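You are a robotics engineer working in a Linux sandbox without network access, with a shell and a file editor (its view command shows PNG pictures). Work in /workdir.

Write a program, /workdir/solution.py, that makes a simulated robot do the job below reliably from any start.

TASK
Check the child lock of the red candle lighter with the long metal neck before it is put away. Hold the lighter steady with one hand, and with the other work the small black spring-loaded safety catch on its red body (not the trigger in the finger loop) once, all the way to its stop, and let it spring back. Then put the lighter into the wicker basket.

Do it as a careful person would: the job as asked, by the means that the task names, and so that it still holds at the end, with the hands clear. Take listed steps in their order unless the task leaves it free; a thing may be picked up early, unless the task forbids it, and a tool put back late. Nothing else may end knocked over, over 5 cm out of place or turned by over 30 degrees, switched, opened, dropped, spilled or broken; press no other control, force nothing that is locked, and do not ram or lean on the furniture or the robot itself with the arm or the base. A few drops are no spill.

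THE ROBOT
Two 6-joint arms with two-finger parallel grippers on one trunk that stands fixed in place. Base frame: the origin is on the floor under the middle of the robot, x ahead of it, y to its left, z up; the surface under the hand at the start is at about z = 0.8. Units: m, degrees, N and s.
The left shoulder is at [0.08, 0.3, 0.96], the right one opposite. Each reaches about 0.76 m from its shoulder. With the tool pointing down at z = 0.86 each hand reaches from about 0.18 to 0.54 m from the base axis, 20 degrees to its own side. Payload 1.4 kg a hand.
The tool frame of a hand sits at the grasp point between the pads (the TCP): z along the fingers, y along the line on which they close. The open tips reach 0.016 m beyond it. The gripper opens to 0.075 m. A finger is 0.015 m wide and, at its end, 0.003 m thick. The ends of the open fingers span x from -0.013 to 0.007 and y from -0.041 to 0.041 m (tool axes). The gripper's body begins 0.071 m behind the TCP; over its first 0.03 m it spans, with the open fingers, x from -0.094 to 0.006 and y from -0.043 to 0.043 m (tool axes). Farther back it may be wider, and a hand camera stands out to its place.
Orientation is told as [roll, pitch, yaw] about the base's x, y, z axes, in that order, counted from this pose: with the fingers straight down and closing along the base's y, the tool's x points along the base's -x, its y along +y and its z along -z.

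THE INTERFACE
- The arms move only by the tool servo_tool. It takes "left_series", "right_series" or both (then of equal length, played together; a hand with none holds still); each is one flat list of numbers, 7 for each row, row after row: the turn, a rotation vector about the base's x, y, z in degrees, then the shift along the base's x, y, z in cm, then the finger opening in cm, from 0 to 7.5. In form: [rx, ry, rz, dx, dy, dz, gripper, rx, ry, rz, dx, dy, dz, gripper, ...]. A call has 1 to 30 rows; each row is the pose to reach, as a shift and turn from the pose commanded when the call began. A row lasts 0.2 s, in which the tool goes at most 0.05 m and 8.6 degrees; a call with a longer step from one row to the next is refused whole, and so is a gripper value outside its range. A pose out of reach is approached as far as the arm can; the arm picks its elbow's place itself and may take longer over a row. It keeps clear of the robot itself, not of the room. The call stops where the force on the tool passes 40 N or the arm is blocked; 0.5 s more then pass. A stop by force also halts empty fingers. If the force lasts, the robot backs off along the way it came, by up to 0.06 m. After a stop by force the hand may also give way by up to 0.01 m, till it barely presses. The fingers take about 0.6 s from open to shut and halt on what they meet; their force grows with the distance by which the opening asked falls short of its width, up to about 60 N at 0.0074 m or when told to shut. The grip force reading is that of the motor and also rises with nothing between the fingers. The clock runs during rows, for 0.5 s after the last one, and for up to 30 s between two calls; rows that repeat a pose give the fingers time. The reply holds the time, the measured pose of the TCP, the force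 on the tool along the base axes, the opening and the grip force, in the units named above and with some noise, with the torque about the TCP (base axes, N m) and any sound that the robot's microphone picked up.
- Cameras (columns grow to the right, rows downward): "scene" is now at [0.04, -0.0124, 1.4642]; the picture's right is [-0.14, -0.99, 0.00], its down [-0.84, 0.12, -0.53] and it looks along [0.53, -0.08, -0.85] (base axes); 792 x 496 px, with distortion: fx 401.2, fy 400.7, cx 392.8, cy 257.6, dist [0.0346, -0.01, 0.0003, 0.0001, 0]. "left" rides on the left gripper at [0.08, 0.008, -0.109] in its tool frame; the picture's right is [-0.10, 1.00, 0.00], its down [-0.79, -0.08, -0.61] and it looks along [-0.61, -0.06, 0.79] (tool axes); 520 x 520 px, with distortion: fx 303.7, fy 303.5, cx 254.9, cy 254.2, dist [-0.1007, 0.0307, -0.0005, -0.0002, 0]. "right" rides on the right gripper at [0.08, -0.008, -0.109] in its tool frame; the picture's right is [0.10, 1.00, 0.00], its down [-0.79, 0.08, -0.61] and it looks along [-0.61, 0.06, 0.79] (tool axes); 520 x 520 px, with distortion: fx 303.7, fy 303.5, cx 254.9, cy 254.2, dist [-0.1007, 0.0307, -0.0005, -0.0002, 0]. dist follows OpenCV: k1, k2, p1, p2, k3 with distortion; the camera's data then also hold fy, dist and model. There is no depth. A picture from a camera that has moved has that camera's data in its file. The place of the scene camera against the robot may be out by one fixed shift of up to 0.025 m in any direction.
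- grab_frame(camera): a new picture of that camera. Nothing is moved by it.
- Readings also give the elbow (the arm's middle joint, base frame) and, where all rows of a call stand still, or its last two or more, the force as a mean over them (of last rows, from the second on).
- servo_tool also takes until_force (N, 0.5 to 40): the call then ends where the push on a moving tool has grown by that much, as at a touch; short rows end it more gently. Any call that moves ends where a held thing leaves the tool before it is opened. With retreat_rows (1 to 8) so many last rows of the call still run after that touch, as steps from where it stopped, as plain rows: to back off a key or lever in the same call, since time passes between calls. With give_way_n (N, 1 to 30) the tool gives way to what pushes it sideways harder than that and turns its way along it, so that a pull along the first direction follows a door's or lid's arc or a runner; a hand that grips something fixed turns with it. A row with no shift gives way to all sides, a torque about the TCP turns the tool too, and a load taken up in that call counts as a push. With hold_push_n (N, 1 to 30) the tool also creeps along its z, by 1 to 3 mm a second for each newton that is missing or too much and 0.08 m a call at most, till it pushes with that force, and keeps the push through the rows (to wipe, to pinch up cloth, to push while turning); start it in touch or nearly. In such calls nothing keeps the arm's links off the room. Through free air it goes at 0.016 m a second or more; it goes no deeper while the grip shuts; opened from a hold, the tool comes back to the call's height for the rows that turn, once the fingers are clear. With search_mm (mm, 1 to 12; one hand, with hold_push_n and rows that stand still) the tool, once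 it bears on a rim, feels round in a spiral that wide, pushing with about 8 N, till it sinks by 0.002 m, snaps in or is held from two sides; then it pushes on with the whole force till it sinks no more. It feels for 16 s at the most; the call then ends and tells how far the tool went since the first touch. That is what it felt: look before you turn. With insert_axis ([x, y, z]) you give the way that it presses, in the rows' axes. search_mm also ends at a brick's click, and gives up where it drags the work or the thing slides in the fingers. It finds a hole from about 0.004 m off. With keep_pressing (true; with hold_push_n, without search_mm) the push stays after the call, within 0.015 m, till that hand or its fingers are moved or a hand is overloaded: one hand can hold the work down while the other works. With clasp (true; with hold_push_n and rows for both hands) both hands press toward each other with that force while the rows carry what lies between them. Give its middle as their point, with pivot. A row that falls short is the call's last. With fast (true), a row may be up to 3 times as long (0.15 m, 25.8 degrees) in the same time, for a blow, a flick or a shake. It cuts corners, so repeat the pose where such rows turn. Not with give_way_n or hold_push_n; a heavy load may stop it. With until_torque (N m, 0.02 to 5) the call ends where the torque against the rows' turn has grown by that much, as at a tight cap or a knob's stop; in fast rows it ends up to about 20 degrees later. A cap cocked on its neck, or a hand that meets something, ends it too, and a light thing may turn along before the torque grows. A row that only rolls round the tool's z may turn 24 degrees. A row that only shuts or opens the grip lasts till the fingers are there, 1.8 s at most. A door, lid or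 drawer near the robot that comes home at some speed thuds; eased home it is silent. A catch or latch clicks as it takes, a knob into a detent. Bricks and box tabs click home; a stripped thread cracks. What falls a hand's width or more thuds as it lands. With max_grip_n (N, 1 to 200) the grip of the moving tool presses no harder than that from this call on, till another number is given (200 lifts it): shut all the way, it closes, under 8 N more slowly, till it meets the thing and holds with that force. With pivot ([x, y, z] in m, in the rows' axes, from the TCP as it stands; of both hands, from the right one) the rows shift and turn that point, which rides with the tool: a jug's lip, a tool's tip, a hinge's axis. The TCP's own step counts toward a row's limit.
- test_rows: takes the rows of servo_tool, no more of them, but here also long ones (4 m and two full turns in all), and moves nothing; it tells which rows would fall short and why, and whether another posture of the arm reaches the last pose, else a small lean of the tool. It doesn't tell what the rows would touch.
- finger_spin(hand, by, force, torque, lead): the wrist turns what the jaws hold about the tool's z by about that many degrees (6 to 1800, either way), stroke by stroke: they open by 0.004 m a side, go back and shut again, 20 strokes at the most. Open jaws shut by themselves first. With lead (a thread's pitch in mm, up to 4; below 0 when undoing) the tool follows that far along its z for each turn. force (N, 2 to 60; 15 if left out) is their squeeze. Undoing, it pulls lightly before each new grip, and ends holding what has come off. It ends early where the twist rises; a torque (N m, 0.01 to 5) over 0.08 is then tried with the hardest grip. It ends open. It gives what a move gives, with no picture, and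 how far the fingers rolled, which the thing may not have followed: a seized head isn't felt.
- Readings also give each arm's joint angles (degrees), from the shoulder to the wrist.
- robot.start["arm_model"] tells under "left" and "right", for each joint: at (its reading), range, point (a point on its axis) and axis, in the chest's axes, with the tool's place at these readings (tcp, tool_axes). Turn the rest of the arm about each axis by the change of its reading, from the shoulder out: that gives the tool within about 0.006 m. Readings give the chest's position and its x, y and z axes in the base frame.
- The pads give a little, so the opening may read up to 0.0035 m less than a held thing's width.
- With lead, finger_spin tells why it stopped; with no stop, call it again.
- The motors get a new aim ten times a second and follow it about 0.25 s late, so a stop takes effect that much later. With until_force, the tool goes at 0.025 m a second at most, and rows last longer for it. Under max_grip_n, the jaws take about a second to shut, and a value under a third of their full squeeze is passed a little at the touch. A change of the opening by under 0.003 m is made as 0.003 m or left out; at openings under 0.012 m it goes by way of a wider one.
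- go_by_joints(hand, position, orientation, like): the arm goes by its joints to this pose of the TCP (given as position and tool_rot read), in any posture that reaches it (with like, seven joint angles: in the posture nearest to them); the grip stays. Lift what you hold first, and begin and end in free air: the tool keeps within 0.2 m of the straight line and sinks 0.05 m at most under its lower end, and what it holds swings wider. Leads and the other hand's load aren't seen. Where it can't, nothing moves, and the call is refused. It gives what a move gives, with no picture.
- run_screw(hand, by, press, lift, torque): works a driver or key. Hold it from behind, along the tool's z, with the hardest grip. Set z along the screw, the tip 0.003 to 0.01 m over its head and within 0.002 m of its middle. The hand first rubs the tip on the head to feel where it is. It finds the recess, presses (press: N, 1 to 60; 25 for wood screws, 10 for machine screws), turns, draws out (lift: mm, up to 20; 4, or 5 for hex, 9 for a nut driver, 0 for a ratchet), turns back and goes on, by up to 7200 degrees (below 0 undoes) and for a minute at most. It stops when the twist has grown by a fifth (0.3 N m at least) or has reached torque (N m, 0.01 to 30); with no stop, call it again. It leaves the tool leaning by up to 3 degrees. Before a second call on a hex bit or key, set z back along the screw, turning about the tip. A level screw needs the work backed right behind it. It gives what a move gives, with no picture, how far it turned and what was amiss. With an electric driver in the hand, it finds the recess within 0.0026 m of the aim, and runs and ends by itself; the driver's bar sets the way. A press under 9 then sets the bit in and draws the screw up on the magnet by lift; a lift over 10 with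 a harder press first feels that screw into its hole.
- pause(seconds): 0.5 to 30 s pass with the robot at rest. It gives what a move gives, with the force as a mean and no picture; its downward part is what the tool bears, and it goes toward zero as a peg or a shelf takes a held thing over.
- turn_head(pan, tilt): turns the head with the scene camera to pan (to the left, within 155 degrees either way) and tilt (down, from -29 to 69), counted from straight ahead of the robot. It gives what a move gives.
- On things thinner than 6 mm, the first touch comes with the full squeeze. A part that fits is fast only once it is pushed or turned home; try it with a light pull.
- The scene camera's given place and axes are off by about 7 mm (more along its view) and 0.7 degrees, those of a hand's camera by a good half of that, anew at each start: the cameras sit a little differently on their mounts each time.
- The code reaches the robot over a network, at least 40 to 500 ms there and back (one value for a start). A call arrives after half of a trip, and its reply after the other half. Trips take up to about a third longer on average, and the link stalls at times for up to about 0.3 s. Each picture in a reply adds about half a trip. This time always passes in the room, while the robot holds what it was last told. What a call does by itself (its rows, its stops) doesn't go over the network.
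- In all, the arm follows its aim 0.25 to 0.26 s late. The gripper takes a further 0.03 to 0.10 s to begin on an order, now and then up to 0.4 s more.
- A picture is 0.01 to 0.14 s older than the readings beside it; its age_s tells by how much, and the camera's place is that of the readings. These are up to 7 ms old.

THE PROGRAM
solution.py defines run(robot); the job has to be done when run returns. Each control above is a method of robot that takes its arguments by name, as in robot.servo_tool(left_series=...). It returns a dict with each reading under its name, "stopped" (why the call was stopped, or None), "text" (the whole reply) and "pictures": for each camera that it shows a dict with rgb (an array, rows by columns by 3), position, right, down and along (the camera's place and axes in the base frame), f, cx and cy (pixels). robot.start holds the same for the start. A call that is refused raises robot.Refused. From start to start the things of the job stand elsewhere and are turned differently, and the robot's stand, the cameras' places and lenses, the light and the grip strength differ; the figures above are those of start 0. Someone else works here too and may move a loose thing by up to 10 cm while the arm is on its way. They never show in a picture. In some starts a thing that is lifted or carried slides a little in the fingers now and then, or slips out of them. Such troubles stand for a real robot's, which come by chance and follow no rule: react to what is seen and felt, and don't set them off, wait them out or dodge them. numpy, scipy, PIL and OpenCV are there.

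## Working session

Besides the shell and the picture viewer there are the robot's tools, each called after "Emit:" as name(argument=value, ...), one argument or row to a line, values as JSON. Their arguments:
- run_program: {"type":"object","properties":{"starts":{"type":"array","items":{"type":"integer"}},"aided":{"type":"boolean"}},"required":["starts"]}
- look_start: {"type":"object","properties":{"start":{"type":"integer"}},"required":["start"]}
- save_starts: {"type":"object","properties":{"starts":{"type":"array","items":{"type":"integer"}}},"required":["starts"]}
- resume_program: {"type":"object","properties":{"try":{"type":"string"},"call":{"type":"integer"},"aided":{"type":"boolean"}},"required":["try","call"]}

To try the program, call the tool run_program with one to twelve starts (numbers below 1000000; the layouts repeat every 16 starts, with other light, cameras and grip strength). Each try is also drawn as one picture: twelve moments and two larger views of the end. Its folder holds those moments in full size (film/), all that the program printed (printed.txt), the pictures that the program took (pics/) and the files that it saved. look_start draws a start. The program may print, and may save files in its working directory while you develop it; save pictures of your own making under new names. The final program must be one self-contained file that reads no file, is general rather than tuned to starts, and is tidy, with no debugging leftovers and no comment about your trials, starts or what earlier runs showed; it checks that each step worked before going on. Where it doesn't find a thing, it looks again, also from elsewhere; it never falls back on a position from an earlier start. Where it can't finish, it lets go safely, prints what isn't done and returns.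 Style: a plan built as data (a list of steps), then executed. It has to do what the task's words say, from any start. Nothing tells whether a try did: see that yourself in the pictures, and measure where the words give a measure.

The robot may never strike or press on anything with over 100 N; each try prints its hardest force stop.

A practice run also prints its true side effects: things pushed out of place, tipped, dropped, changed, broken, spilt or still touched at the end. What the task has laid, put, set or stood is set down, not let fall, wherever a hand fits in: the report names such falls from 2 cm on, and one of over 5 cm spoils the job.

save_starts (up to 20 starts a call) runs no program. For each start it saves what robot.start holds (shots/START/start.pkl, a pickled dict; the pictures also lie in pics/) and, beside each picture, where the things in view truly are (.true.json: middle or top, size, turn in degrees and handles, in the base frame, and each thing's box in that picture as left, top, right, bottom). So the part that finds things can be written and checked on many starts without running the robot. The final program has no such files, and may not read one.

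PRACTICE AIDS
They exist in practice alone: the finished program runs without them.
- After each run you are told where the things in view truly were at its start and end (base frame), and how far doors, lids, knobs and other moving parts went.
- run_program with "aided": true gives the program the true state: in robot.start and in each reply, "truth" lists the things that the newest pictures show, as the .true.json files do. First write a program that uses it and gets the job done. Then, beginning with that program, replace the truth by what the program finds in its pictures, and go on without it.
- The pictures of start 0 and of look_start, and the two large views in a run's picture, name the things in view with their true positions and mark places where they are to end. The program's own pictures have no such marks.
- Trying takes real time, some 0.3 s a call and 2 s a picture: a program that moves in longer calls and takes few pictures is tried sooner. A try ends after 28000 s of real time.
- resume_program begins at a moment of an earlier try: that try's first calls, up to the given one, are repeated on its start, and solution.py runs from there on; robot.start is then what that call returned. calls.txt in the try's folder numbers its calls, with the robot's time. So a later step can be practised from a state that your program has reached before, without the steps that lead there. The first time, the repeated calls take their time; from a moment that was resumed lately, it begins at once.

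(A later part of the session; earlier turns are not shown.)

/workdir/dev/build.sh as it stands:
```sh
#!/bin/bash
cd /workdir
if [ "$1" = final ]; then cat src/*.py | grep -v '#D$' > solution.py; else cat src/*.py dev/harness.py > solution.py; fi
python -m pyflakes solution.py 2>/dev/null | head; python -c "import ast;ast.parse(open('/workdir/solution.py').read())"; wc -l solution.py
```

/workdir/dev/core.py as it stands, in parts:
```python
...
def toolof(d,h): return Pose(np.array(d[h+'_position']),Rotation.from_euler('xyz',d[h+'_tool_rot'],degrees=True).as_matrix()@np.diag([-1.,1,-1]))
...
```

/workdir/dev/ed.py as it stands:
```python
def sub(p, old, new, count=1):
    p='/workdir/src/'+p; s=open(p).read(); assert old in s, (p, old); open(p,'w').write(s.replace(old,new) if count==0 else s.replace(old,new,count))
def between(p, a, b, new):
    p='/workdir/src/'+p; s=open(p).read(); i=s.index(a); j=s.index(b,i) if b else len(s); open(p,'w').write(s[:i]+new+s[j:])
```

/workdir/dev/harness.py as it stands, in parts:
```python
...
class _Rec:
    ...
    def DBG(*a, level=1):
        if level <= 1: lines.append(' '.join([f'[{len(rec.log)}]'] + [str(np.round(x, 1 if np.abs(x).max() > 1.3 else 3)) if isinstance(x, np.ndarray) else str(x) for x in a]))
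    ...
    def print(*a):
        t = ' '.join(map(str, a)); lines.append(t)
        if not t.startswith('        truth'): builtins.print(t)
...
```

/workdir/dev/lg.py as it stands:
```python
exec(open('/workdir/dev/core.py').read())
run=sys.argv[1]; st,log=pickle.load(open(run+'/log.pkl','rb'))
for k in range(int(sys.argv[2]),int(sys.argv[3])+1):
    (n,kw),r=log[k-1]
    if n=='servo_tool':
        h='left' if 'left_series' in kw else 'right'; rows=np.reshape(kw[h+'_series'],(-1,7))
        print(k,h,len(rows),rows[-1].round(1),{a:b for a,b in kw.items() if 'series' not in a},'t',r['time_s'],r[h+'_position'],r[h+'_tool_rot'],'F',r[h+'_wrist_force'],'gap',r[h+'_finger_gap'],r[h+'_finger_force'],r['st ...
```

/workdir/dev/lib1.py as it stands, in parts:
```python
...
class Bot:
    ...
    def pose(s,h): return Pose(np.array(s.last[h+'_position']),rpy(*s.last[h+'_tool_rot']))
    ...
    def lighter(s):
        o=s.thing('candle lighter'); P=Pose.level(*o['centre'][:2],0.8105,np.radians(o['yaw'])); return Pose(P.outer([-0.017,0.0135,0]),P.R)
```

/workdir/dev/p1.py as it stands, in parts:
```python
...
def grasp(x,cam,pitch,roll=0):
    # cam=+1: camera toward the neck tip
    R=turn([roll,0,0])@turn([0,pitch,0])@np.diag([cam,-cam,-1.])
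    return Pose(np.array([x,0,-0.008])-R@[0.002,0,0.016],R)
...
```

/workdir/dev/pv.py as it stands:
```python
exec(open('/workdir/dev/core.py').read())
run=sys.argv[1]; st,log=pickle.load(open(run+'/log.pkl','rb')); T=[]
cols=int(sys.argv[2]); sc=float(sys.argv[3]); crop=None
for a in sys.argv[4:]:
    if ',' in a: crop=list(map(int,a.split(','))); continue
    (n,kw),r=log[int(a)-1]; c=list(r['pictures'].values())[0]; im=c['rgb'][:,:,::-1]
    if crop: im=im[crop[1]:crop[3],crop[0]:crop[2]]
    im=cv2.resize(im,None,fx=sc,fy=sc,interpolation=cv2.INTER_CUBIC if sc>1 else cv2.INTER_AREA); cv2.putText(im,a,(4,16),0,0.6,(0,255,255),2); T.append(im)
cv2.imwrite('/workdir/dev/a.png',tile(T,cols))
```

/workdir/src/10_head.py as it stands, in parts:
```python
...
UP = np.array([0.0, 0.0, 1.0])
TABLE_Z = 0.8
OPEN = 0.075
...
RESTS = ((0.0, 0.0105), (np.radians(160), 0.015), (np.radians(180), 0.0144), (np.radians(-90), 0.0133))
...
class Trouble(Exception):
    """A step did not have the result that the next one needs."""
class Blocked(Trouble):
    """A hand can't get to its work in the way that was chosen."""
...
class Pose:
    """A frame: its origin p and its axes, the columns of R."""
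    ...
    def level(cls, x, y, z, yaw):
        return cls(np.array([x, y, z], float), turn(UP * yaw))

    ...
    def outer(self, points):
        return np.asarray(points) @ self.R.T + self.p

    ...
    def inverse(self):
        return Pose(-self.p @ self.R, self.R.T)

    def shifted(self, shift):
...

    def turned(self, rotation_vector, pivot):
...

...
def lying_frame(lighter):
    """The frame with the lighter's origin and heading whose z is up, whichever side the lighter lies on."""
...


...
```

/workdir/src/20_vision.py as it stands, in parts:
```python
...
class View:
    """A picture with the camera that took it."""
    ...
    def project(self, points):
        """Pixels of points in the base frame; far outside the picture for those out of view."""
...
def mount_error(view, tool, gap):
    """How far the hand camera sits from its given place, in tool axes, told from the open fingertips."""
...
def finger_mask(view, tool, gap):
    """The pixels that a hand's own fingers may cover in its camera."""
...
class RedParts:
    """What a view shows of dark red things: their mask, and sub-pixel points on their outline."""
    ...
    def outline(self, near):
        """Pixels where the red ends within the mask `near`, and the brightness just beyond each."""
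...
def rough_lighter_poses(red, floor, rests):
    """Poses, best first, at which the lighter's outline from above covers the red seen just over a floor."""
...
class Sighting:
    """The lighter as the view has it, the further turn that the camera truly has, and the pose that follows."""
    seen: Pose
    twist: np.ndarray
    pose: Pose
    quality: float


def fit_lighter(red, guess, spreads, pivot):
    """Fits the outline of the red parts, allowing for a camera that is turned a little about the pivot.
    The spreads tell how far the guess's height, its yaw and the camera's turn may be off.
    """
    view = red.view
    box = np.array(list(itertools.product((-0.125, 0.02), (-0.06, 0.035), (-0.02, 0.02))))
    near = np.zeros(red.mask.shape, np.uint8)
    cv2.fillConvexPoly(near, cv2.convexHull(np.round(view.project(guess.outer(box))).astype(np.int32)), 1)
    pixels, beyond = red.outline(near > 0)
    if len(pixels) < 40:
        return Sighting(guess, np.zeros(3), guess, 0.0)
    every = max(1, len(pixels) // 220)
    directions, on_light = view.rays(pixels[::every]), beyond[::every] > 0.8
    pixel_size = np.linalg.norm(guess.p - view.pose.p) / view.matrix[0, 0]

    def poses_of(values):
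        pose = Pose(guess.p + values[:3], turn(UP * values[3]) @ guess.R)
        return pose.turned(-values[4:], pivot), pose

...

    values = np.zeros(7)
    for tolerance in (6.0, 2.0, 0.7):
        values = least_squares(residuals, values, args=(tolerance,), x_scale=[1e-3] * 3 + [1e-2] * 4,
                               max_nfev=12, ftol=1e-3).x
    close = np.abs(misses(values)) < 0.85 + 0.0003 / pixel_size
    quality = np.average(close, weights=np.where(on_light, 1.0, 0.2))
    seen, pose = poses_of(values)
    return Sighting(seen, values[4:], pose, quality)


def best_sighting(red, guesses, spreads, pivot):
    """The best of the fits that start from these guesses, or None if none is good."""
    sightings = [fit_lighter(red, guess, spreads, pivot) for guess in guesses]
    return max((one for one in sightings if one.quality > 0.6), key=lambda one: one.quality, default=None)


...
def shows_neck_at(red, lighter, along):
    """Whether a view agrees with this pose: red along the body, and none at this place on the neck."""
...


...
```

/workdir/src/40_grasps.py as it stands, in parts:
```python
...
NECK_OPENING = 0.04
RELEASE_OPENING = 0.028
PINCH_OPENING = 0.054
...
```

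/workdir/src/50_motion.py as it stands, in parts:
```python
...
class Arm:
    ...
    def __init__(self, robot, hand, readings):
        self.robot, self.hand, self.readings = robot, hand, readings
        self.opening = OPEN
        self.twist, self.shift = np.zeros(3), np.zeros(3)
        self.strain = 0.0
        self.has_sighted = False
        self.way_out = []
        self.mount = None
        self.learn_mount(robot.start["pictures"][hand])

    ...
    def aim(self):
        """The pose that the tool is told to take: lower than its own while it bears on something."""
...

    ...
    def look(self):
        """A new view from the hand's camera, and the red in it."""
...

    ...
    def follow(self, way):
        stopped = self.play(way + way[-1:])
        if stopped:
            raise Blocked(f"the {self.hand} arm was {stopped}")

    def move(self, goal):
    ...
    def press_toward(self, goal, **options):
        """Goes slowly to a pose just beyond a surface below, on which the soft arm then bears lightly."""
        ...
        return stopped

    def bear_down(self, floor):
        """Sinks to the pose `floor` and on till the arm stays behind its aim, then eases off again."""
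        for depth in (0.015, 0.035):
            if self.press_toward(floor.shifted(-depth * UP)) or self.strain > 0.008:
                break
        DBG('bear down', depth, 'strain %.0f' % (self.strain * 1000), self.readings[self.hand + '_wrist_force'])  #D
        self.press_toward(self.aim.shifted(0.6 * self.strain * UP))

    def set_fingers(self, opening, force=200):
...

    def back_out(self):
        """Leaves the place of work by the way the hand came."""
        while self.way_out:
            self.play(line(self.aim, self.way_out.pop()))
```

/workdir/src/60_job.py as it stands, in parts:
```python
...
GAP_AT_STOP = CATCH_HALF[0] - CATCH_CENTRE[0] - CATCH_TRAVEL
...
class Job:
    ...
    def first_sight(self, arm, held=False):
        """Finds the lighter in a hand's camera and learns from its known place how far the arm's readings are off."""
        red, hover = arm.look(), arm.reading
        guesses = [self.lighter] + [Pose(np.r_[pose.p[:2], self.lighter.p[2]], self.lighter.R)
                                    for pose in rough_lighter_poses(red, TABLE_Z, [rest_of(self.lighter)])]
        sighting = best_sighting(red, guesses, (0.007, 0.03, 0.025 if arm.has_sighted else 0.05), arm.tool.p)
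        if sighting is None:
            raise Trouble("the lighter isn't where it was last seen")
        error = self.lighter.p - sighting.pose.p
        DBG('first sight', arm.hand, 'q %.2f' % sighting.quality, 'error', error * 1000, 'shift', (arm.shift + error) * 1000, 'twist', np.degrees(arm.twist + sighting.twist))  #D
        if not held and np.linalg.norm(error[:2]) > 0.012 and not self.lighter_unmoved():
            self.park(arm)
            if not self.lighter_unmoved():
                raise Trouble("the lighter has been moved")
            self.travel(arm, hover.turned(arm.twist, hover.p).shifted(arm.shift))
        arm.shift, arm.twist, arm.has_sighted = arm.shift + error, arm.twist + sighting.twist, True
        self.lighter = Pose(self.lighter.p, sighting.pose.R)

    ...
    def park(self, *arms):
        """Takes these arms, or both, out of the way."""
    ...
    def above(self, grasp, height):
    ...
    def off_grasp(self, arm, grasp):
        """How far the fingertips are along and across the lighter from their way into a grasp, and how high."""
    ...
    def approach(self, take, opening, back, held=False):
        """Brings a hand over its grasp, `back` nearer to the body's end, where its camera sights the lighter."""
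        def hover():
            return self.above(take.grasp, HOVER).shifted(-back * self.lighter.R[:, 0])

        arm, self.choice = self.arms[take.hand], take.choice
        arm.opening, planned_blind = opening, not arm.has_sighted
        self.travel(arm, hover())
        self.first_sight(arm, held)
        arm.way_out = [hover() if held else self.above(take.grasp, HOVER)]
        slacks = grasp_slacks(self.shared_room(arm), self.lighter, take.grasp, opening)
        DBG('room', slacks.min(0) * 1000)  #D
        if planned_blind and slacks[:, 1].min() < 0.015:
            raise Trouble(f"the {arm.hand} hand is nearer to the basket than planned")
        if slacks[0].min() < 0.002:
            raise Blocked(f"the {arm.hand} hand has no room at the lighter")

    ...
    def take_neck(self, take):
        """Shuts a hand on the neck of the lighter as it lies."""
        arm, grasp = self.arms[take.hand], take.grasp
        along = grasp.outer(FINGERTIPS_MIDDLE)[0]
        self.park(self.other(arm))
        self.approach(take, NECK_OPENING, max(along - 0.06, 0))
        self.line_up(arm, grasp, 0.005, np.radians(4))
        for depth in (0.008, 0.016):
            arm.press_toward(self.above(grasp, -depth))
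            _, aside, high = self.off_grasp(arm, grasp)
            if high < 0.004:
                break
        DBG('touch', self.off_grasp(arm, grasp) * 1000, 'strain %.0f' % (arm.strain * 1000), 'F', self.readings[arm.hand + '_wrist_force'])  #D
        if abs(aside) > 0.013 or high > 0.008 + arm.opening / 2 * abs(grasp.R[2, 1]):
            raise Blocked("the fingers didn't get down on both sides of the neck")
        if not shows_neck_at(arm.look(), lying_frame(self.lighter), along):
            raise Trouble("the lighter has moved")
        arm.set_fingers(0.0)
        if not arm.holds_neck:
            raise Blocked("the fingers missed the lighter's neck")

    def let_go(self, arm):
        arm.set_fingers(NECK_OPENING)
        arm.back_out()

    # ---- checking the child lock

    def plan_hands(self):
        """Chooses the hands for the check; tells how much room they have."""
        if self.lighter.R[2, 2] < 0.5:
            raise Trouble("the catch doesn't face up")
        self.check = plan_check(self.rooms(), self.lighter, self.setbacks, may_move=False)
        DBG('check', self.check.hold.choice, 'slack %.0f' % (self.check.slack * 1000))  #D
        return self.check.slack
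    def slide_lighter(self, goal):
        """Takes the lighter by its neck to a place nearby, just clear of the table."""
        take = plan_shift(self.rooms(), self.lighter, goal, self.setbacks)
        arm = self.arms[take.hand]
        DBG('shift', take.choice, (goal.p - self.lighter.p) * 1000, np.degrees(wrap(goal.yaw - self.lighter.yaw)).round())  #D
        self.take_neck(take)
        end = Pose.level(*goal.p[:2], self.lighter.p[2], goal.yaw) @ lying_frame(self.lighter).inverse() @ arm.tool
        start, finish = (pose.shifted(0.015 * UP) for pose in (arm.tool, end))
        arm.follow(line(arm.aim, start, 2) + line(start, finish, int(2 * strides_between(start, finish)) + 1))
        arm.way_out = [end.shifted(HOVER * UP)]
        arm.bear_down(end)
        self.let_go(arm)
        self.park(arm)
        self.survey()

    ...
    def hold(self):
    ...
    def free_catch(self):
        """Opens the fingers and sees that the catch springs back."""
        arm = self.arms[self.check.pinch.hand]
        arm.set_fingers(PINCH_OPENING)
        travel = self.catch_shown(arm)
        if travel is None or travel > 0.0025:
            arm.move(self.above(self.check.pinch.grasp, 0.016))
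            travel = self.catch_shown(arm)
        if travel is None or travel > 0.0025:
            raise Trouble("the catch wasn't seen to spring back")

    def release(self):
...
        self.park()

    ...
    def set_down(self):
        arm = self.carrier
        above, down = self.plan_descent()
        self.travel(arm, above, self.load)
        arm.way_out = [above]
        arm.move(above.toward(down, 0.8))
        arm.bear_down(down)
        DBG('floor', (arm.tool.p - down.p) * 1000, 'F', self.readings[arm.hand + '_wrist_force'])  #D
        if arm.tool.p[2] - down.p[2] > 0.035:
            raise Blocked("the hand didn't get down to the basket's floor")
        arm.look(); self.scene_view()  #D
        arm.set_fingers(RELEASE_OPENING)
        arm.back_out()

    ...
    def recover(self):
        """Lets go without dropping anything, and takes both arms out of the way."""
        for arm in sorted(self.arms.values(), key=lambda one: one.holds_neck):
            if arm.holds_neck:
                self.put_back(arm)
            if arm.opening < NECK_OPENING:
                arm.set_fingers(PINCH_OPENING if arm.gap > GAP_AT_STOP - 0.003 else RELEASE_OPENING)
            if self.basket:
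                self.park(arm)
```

```bash
cd /workdir; cut -c1-170 runs/016_start9/dbg.txt | sed -n '/take both hands off/,$p'; python dev/lg.py runs/016_start9 45 70 | cut -c1-150; python dev/pv.py runs/016_start9 3 0.6 51 53 56 58 ; grep -n grab_frame runs/016_start9/calls.txt | sed -n 20,40p | cut -c1-60
```

```text
[31] == take both hands off
[36] == find the lighter again
[37] survey lighter [0.32  0.137 0.81 ] -95.0 up 1 basket [ 0.581 -0.059  0.8  ] 92.7 edge 0.252
[37] == pick the lighter up
[37] carry ('carry', 'right', 1, 0) [54.9 -0.2  5.6] [-0.087  0.044 -0.995]
[39] first sight right q 0.92 error [-3.2  5.5 -3.3] shift [ -3.1 -13.3  -0.1] twist [ 0.5 -3.8 -4.6]
[39] room [21.7 97.1 67.8]
[42] touch [-0.837  0.797  0.323] strain 8 F [3.5, 4.9, 7.2]
[43] shows 1.0 0.0
[45] == carry it over the basket
        truth 46 -0.0 -0.0 [0.296, 0.135, 0.828] -94.0 2 inB [-0.183, -0.273, 0.028]
[47] basket 107 agrees 0.85 refit 0.85 [-0.169 -0.036 -0.177]
[47] believed [0.183 0.265 0.031]
[47] delivery slack 28 [ 0.025 -0.02  -0.016 -0.408 -0.087  0.024]
      STOP 48 stopped in row 5 (right hand): the held thing left the tool; the comma
Trouble in 'carry it over the basket': the right arm was stopped in row 5 (right hand): the held thing left the tool; the commanded pose is now the measured one
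[50] == find the lighter again
        truth 51 -0.0 -0.0 [0.389, 0.119, 0.81] -72.0 0
[51] survey lighter [0.401 0.118 0.81 ] -72.2 up 1 basket [ 0.581 -0.058  0.8  ] 92.6 edge 0.253
[51] == pick the lighter up
[51] carry ('carry', 'left', -1, 0) [15.7 -1.6  4.3] [ 0.323  0.324 -0.889]
[53] first sight left q 0.98 error [ 2.7  2.1 -7.1] shift [  6.6 -12.   -4.8] twist [ 0.9    0.979 -0.026]
[53] room [101.6  18.9 311.6]
[57] touch [0.5 0.4 5.5] strain 22 F [-13.4, 3.2, 21.6]
[58] shows 0.8636364 0.0
      STOP 59 stopped in row 1 (left hand): the force on the tool passed its limit a
Trouble in 'pick the lighter up': the fingers missed the lighter's neck
[63] == find the lighter again
        truth 64 -0.0 -0.0 [0.391, 0.116, 0.81] -73.0 0
[64] survey lighter [0.404 0.116 0.81 ] -73.7 up 1 basket [ 0.581 -0.058  0.8  ] 92.6 edge 0.253
[64] == pick the lighter up
[64] carry ('carry', 'right', 1, 1) [33.6 -1.4  4.8] [ 0.028  0.287 -0.957]
[66] first sight right q 0.88 error [ 17.2 -64.3  12.4] shift [ 14.  -77.6  12.3] twist [ 1.4 -2.9 -4.9]
[67] unmoved? [-1.7 -1.1 -0. ]
[67] room [-37.5  49.6 114.9]
Trouble in 'pick the lighter up': the right hand has no room at the lighter
[70] == find the lighter again
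[71] survey lighter [0.404 0.115 0.81 ] -73.8 up 1 basket [ 0.581 -0.058  0.8  ] 92.7 edge 0.253
[71] == pick the lighter up
[71] carry ('carry', 'right', 1, 0) [36.9 -1.7  4.6] [-0.18   0.337 -0.924]
[73] first sight right q 0.79 error [-18.3  60.9 -10. ] shift [ -4.3 -16.7   2.2] twist [ 2.  -2.8 -5.3]
[74] unmoved? None
[76] unmoved? [ 0.191  0.095 -0.151]
[77] room [ 57.2  21.2 110.4]
[81] touch [-0.7  4.  11.4] strain 27 F [-8.5, -7.6, 7.3]
[82] shows 0.94284594 0.0
[84] == carry it over the basket
        truth 85 -0.0 -0.0 [0.391, 0.108, 0.841] -73.0 3 inB [-0.152, -0.179, 0.041]
[86] basket 100 agrees 0.71 refit 0.73 [-0.167 -0.325 -0.07 ]
[86] believed [0.152 0.195 0.039]
[86] delivery slack 30 [ 0.021  0.001 -0.023 -0.038 -0.011  0.002]
[87] == set it down in the basket
        truth 88 -0.0 -0.0 [0.535, -0.058, 0.994] -90.0 3 inB [0.019, -0.041, 0.194]
[89] basket 93 agrees 0.99 refit 1.00 [-0.619 -0.426 -0.024]
[89] believed [-0.017  0.058  0.189]
[89] delivery slack 30 [ 0.021  0.001 -0.023 -0.038 -0.011  0.002]
[92] bear down 0.015 strain 8 [-7.0, -2.8, 1.1]
[93] floor [ 2.9  2.7 -5.9] F [-7.4, -3.8, -0.2]
        truth 94 -0.0 -0.0 [0.58, -0.032, 0.82] -89.0 3 inB [-0.006, 0.005, 0.02]
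[97] == see that it lies in the basket
[99] in basket? [ 0.075 -0.02   0.021]
Done.
45 right 3 [ 0.   0.   0.  -0.2  0.   4.8  0. ] {} t 70.8 [0.3126, 0.0885, 0.8374] [2.8, -2.8, 90.4] F [-0.2, -0.4, -3.2] gap 0.0072 57.0 
48 right 13 [  0.  -23.4   6.9  22.9 -17.3  14.7   0. ] {} t 73.7 [0.3815, 0.0693, 0.9157] [-6.5, -8.0, 94.6] F [3.7, 4.9, 2.6] gap 0.0 40.7 stopped i
49 right 3 [0.  0.  0.  0.  0.  0.  2.8] {'max_grip_n': 200} t 75.2 [0.3807, 0.069, 0.9134] [-6.3, -7.9, 94.6] F [0.8, 0.6, 1.7] gap 0.0279 0.0 
50 right 17 [  1.3  13.7 -89.3  -5.1 -39.9   1.7   2.8] {} t 80.1 [0.3303, -0.3283, 0.9232] [4.2, 0.1, 4.7] F [3.1, 0.5, 1.3] gap 0.0279 0.2 
52 left 15 [  5.7 -28.3 -74.6   4.7 -21.9  -5.8   4. ] {} t 89.1 [0.3799, 0.1108, 0.8748] [19.5, -19.2, -78.9] F [-2.9, 2.1, 0.5] gap 0.0404 0.1 
54 left 3 [ 0.9 -2.1  0.7  0.9  0.1 -3.   4. ] {} t 91.2 [0.3906, 0.1107, 0.846] [22.4, -18.6, -79.5] F [1.4, -0.3, 1.6] gap 0.0404 0.0 
56 left 8 [-0.7  1.   0.1  1.   0.6 -3.5  4. ] {} t 93.8 [0.3952, 0.1139, 0.8265] [21.6, -19.2, -79.0] F [-9.5, 3.3, 15.1] gap 0.0406 0.9 
57 left 4 [ 0.1  0.4 -0.1  0.8  0.3 -0.8  4. ] {} t 95.3 [0.3969, 0.1146, 0.8248] [19.6, -19.0, -78.5] F [-13.4, 3.2, 21.6] gap 0.0406 1.2 
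59 left 3 [0. 0. 0. 0. 0. 0. 0.] {'max_grip_n': 200} t 96.6 [0.3961, 0.1113, 0.8242] [18.8, -19.3, -78.9] F [0.0, 0.3, 1.4] gap 0.0198 0.1 stopped in 
60 left 3 [0.  0.  0.  0.  0.  0.  2.8] {'max_grip_n': 200} t 98.1 [0.3979, 0.111, 0.8255] [19.3, -19.1, -79.1] F [0.3, 0.8, 0.7] gap 0.0278 0.1 
61 left 2 [ 0.4 -1.8  0.9 -2.1 -0.3  5.5  2.8] {} t 99.2 [0.3749, 0.1099, 0.8742] [20.3, -18.9, -78.7] F [3.1, -2.0, -1.6] gap 0.0278 0.1 
62 left 15 [-4.8 28.  74.  -4.5 22.   5.6  2.8] {} t 103.2 [0.3276, 0.3294, 0.9326] [0.7, -1.2, 0.0] F [-2.9, -0.8, -1.0] gap 0.0278 0.0 
63 right 3 [0.  0.  0.  0.  0.  0.  5.4] {'max_grip_n': 200} t 104.7 [0.3295, -0.3281, 0.9231] [4.3, 0.1, 4.8] F [0.5, 1.0, 0.0] gap 0.054 0.0 
65 right 20 [-18.9 -16.1 104.    6.8  41.9  -4.8   4. ] {} t 113.4 [0.3986, 0.0908, 0.8772] [-16.4, 5.6, 108.3] F [-3.7, -7.2, -0.3] gap 0.04 0.0 
68 left 3 [0.  0.  0.  0.  0.  0.  5.4] {'max_grip_n': 200} t 116.2 [0.3281, 0.3299, 0.9329] [0.6, -1.3, 0.1] F [-0.8, -0.8, -0.7] gap 0.0538 0.1 
69 right 3 [ 2.6  3.6  2.9 -1.8  6.5 -1.4  4. ] {} t 117.5 [0.392, 0.1194, 0.8746] [-16.4, 4.3, 110.2] F [-2.7, -4.2, 1.7] gap 0.04 0.0 
70 right 21 [  17.2   15.3 -104.5   -6.2  -44.9    5.5    4. ] {} t 122.8 [0.3268, -0.3291, 0.9234] [3.7, -0.4, 5.6] F [4.2, -0.2, 0.9] gap 0.04 0.0 
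46:46 71.0 s grab_frame
47:47 71.3 s grab_frame
51:51 80.3 s grab_frame
53:53 89.3 s grab_frame
55:55 91.3 s grab_frame
58:58 95.5 s grab_frame
64:64 104.9 s grab_frame
66:66 113.6 s grab_frame
67:67 114.6 s grab_frame
71:71 123.0 s grab_frame
73:73 131.5 s grab_frame
74:74 132.5 s grab_frame
76:76 138.1 s grab_frame
79:79 145.3 s grab_frame
82:82 149.4 s grab_frame
85:85 152.7 s grab_frame
86:86 152.9 s grab_frame
88:88 157.3 s grab_frame
89:89 157.6 s grab_frame
94:94 165.4 s grab_frame
95:95 165.7 s grab_frameTraceback (most recent call last):
  File "/workdir/dev/pv.py", line 6, in <module>
    (n,kw),r=log[int(a)-1]; c=list(r['pictures'].values())[0]; im=c['rgb'][:,:,::-1]
                              ~~~~~~~~~~~~~~~~~~~~~~~~~~~~^^^
IndexError: list index out of range
```

```bash
cd /workdir && python dev/pv.py runs/016_start9 3 0.7 53 58 66 73 82 0,0,520,496 ; cp dev/a.png dev/b.png; python dev/pv.py runs/016_start9 2 1.3 200,80,560,360 64 67
```

```text
(no output)
```

View /workdir/dev/b.png

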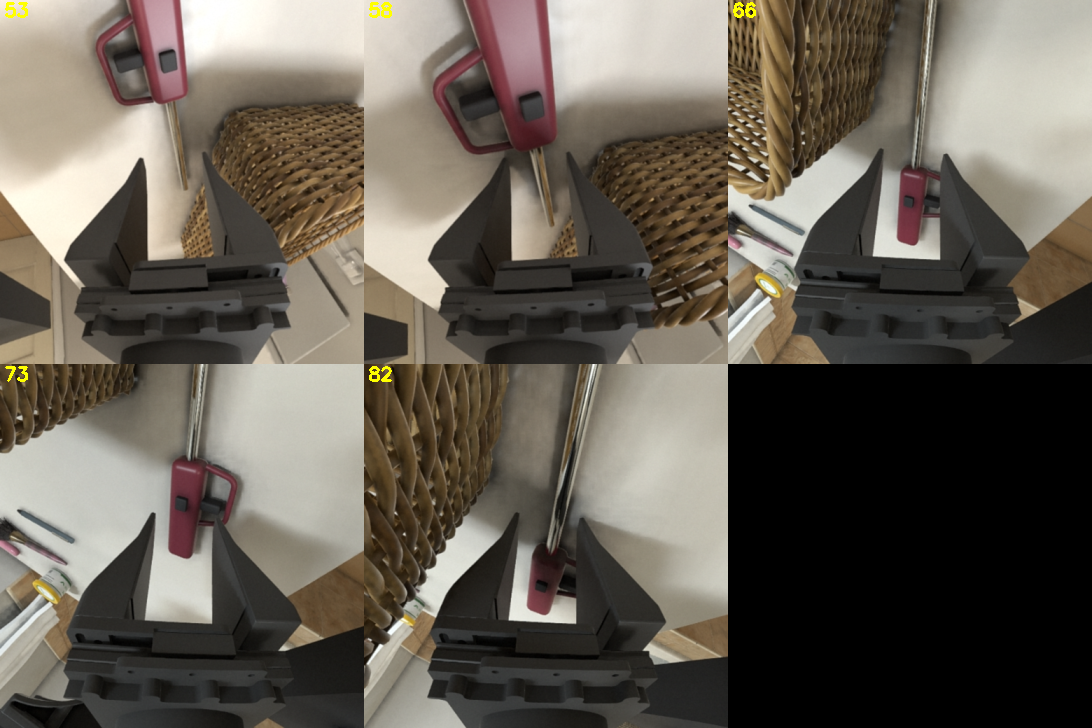

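```bash
cd /workdir && cat > dev/t9.py <<'E'
exec(open('/workdir/dev/core.py').read())
def redof(run,k,twist,shift):
    st,log=pickle.load(open(run+'/log.pkl','rb')); last=dict(st)
    for _,r in log[:k]: last.update(r)
    h,pic=list(log[k-1][1]['pictures'].items())[0]
    mount=mount_error(View(st['pictures'][h]),toolof(st,h),0.075)
    rd=toolof(last,h); tool=rd.turned(np.radians(twist),rd.p).shifted(np.array(shift)/1000)
    v=View(pic,tool@Pose(mount,np.eye(3))@rd.inverse())
    return RedParts(v,finger_mask(v,tool,last[h+'_finger_gap'])),tool
if __name__=='__main__':
  red,tool=redof('runs/016_start9',66,[0.5,-3.8,-4.6],[-3.1,-13.3,-0.1])
  L=Pose.level(0.404,0.116,0.8105,np.radians(-73.7))
  G=[L]+[Pose(np.r_[p.p[:2],L.p[2]],L.R) for p in rough_lighter_poses(red,TABLE_Z,RESTS[:1])]
  for g in G:
    s=fit_lighter(red,g,(0.007,0.03,0.025),tool.p); print((g.p-L.p)*1000,s.quality,(s.pose.p-L.p)*1000,np.degrees(s.twist))
  im=red.view.rgb[:,:,::-1].astype(np.uint8).copy(); im[red.hidden]//=2; im[red.mask]=(0,255,0)
  for q in red.outline(np.ones_like(red.mask))[0]: im[int(round(q[1])),int(round(q[0]))]=(255,0,0)
  for q in red.view.project(L.outer([[0,0,0],[-0.103,0,0],[0.137,0,0]])): cv2.circle(im,tuple(q.astype(int)),2,(0,255,255),-1)
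  cv2.imwrite('dev/a.png',cv2.resize(im[180:420,160:400],None,fx=3,fy=3,interpolation=0))
E
python dev/t9.py
```

```text
[0. 0. 0.] 0.7184813753581663 [ 0.6792  2.7339 -4.9252] [ 0.703  -0.8177 -0.4297]
[-0.0238 -2.1696  0.    ] 0.7184813753581663 [ 0.6792  2.7225 -4.8896] [ 0.7115 -0.821  -0.4294]
[-31.9762  96.1696   0.    ] 0.8875 [-17.0478  66.0533 -12.365 ] [ 1.2824  0.4122 -0.2776]
```

View /workdir/dev/a.png

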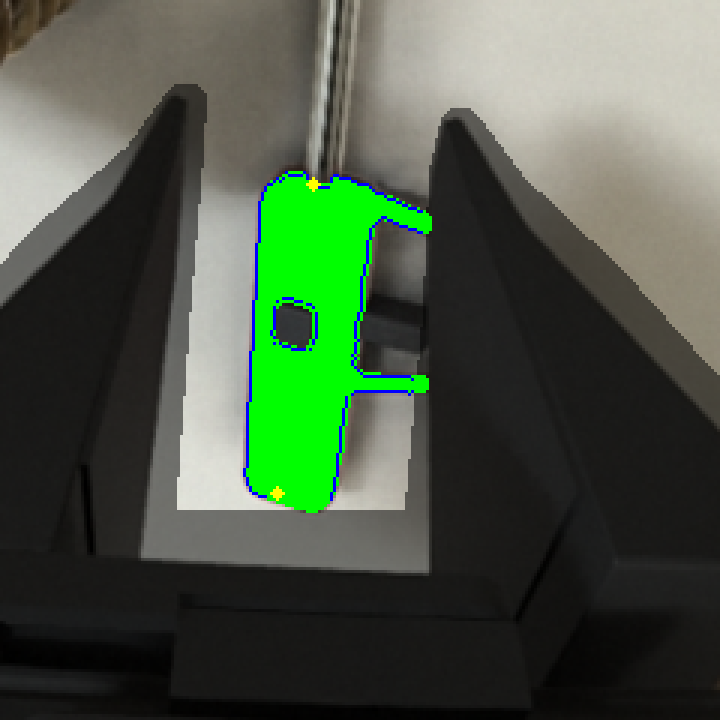

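```bash
cd /workdir && cat > /tmp/e.py <<'E'
exec(open('/workdir/dev/ed.py').read())
sub('20_vision.py','''    """The lighter as the view has it, the further turn that the camera truly has, and the pose that follows."""
''','''    """The lighter as the view has it, the further turn that the camera truly has, and the pose that follows.

    `quality` is the share of the outline that fits; `support` also grows with the outline's length.
    """
''')
sub('20_vision.py','''    quality: float

''','''    quality: float
    support: float

''')
sub('20_vision.py','return Sighting(guess, np.zeros(3), guess, 0.0)','return Sighting(guess, np.zeros(3), guess, 0.0, 0.0)')
sub('20_vision.py','return Sighting(seen, values[4:], pose, quality)','return Sighting(seen, values[4:], pose, quality, quality ** 2 * len(pixels))')
sub('20_vision.py','key=lambda one: one.quality, default=None','key=lambda one: one.support, default=None')
sub('60_job.py','''        if sighting is None:
            raise Trouble("the lighter isn't where it was last seen")
        error = self.lighter.p - sighting.pose.p
''','''        error = sighting and self.lighter.p - sighting.pose.p
        if sighting is None or np.linalg.norm(arm.shift + error) > 0.05:
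            raise Trouble("the lighter isn't where it was last seen")
''')
sub('50_motion.py','''        if stopped:
            raise Blocked(f"the {self.hand} arm was {stopped}")
''','''        if stopped and self.opening == 0 and not self.holds_neck:
            raise Trouble("the lighter has slipped out of the fingers")
        if stopped:
            raise Blocked(f"the {self.hand} arm was {stopped}")
''')
sub('50_motion.py','''        self.opening = OPEN
''','''        self.opening = self.free_opening = OPEN
''')
sub('50_motion.py','''        self.press_toward(self.aim.shifted(0.6 * self.strain * UP))
''','''        self.ease(0.4 * self.strain)

    def ease(self, strain):
        """Bears down with no more than this strain."""
        if self.strain > strain + 0.002:
            self.press_toward(self.tool.shifted(-strain * UP))
''')
sub('50_motion.py','''    def back_out(self):''','''    def let_go(self):
        if self.opening < self.free_opening:
            self.set_fingers(self.free_opening)

    def back_out(self):''')
sub('60_job.py','''        arm.opening, planned_blind = opening, not arm.has_sighted
''','''        arm.opening, arm.free_opening, planned_blind = opening, opening, not arm.has_sighted
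''')
between('60_job.py','        for depth in (0.008, 0.016):','    # ---- checking','''        slant = arm.opening / 2 * abs(grasp.R[2, 1])
        for depth in (0.008, 0.018):
            arm.press_toward(self.above(grasp, slant - depth))
            _, aside, high = self.off_grasp(arm, grasp)
            if high < slant + 0.004:
                break
        DBG('touch', self.off_grasp(arm, grasp) * 1000, 'strain %.0f' % (arm.strain * 1000), 'F', self.readings[arm.hand + '_wrist_force'])  #D
        if abs(aside) > 0.013 or high > slant + 0.008:
            raise Blocked("the fingers didn't get down on both sides of the neck")
        if not shows_neck_at(arm.look(), lying_frame(self.lighter), along):
            raise Trouble("the lighter has moved")
        arm.ease(0.007)
        arm.set_fingers(0.0)
        if not arm.holds_neck:
            raise Blocked("the fingers missed the lighter's neck")

''')
sub('60_job.py','''        self.let_go(arm)
        self.park(arm)
''','''        arm.let_go()
        self.park(arm)
''')
sub('60_job.py','''        self.let_go(self.arms[self.check.hold.hand])
''','''        self.arms[self.check.hold.hand].let_go()
''')
sub('60_job.py','''        arm.set_fingers(PINCH_OPENING)
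        travel''','''        arm.let_go()
        travel''')
sub('60_job.py','''        arm.way_out = [above]
''','''        arm.way_out, arm.free_opening = [above], RELEASE_OPENING
''')
sub('60_job.py','''        arm.set_fingers(RELEASE_OPENING)
        arm.back_out()''','''        arm.let_go()
        arm.back_out()''')
sub('60_job.py','''            if arm.opening < NECK_OPENING:
                arm.set_fingers(PINCH_OPENING if arm.gap > GAP_AT_STOP - 0.003 else RELEASE_OPENING)
''','''            arm.let_go()
''')
sub('60_job.py','''        self.park(self.arms[self.check.pinch.hand])
''','''        self.park(self.arms[self.check.pinch.hand])
''')
E
python /tmp/e.py; dev/build.sh; sed -n '/def release/,/# ---- putting/p' src/60_job.py; cat dev/t2.py | head -30
```

```text
1514 solution.py
    def release(self):
        self.park(self.arms[self.check.pinch.hand])
        self.arms[self.check.hold.hand].let_go()
        self.park()

    # ---- putting it away
exec(open('/workdir/dev/core.py').read())
def show(v,P,rests,tag,T):
    t=time.time(); b=find_basket(v); red=RedParts(v); G=rough_lighter_poses(red,b.p[2],rests); S=[fit_lighter(red,g,(0.001,1.0,0.001),v.pose.p) for g in G]
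    print(tag,[(int(np.degrees(wrap(s.pose.yaw-P.yaw)).round()),int(np.degrees(np.arctan2(s.pose.R[2,1],s.pose.R[2,2])).round()),round(float(s.quality),2)) for s in sorted(S,key=lambda s:-s.quality)][:5],((max(S,key=lambda s:s.quality).pose.p-b.p)[:2]-(P.p-T['wicker basket']['centre'])[:2]).round(4)*1000,'%.1fs'%(time.time()-t))
if __name__=='__main__':
  for i in range(16):
    st,T=shot(i); show(View(st['pictures']['scene']),truepose(T['candle lighter']),RESTS,i,T)
  st,log=pickle.load(open('runs/014_start0/log.pkl','rb'))
  for k in (53,61,72):
    r=log[k-1][1]; T={t['name']:t for t in r['truth']}; show(View(r['pictures']['scene']),truepose(T['candle lighter']),RESTS,k,T)
```

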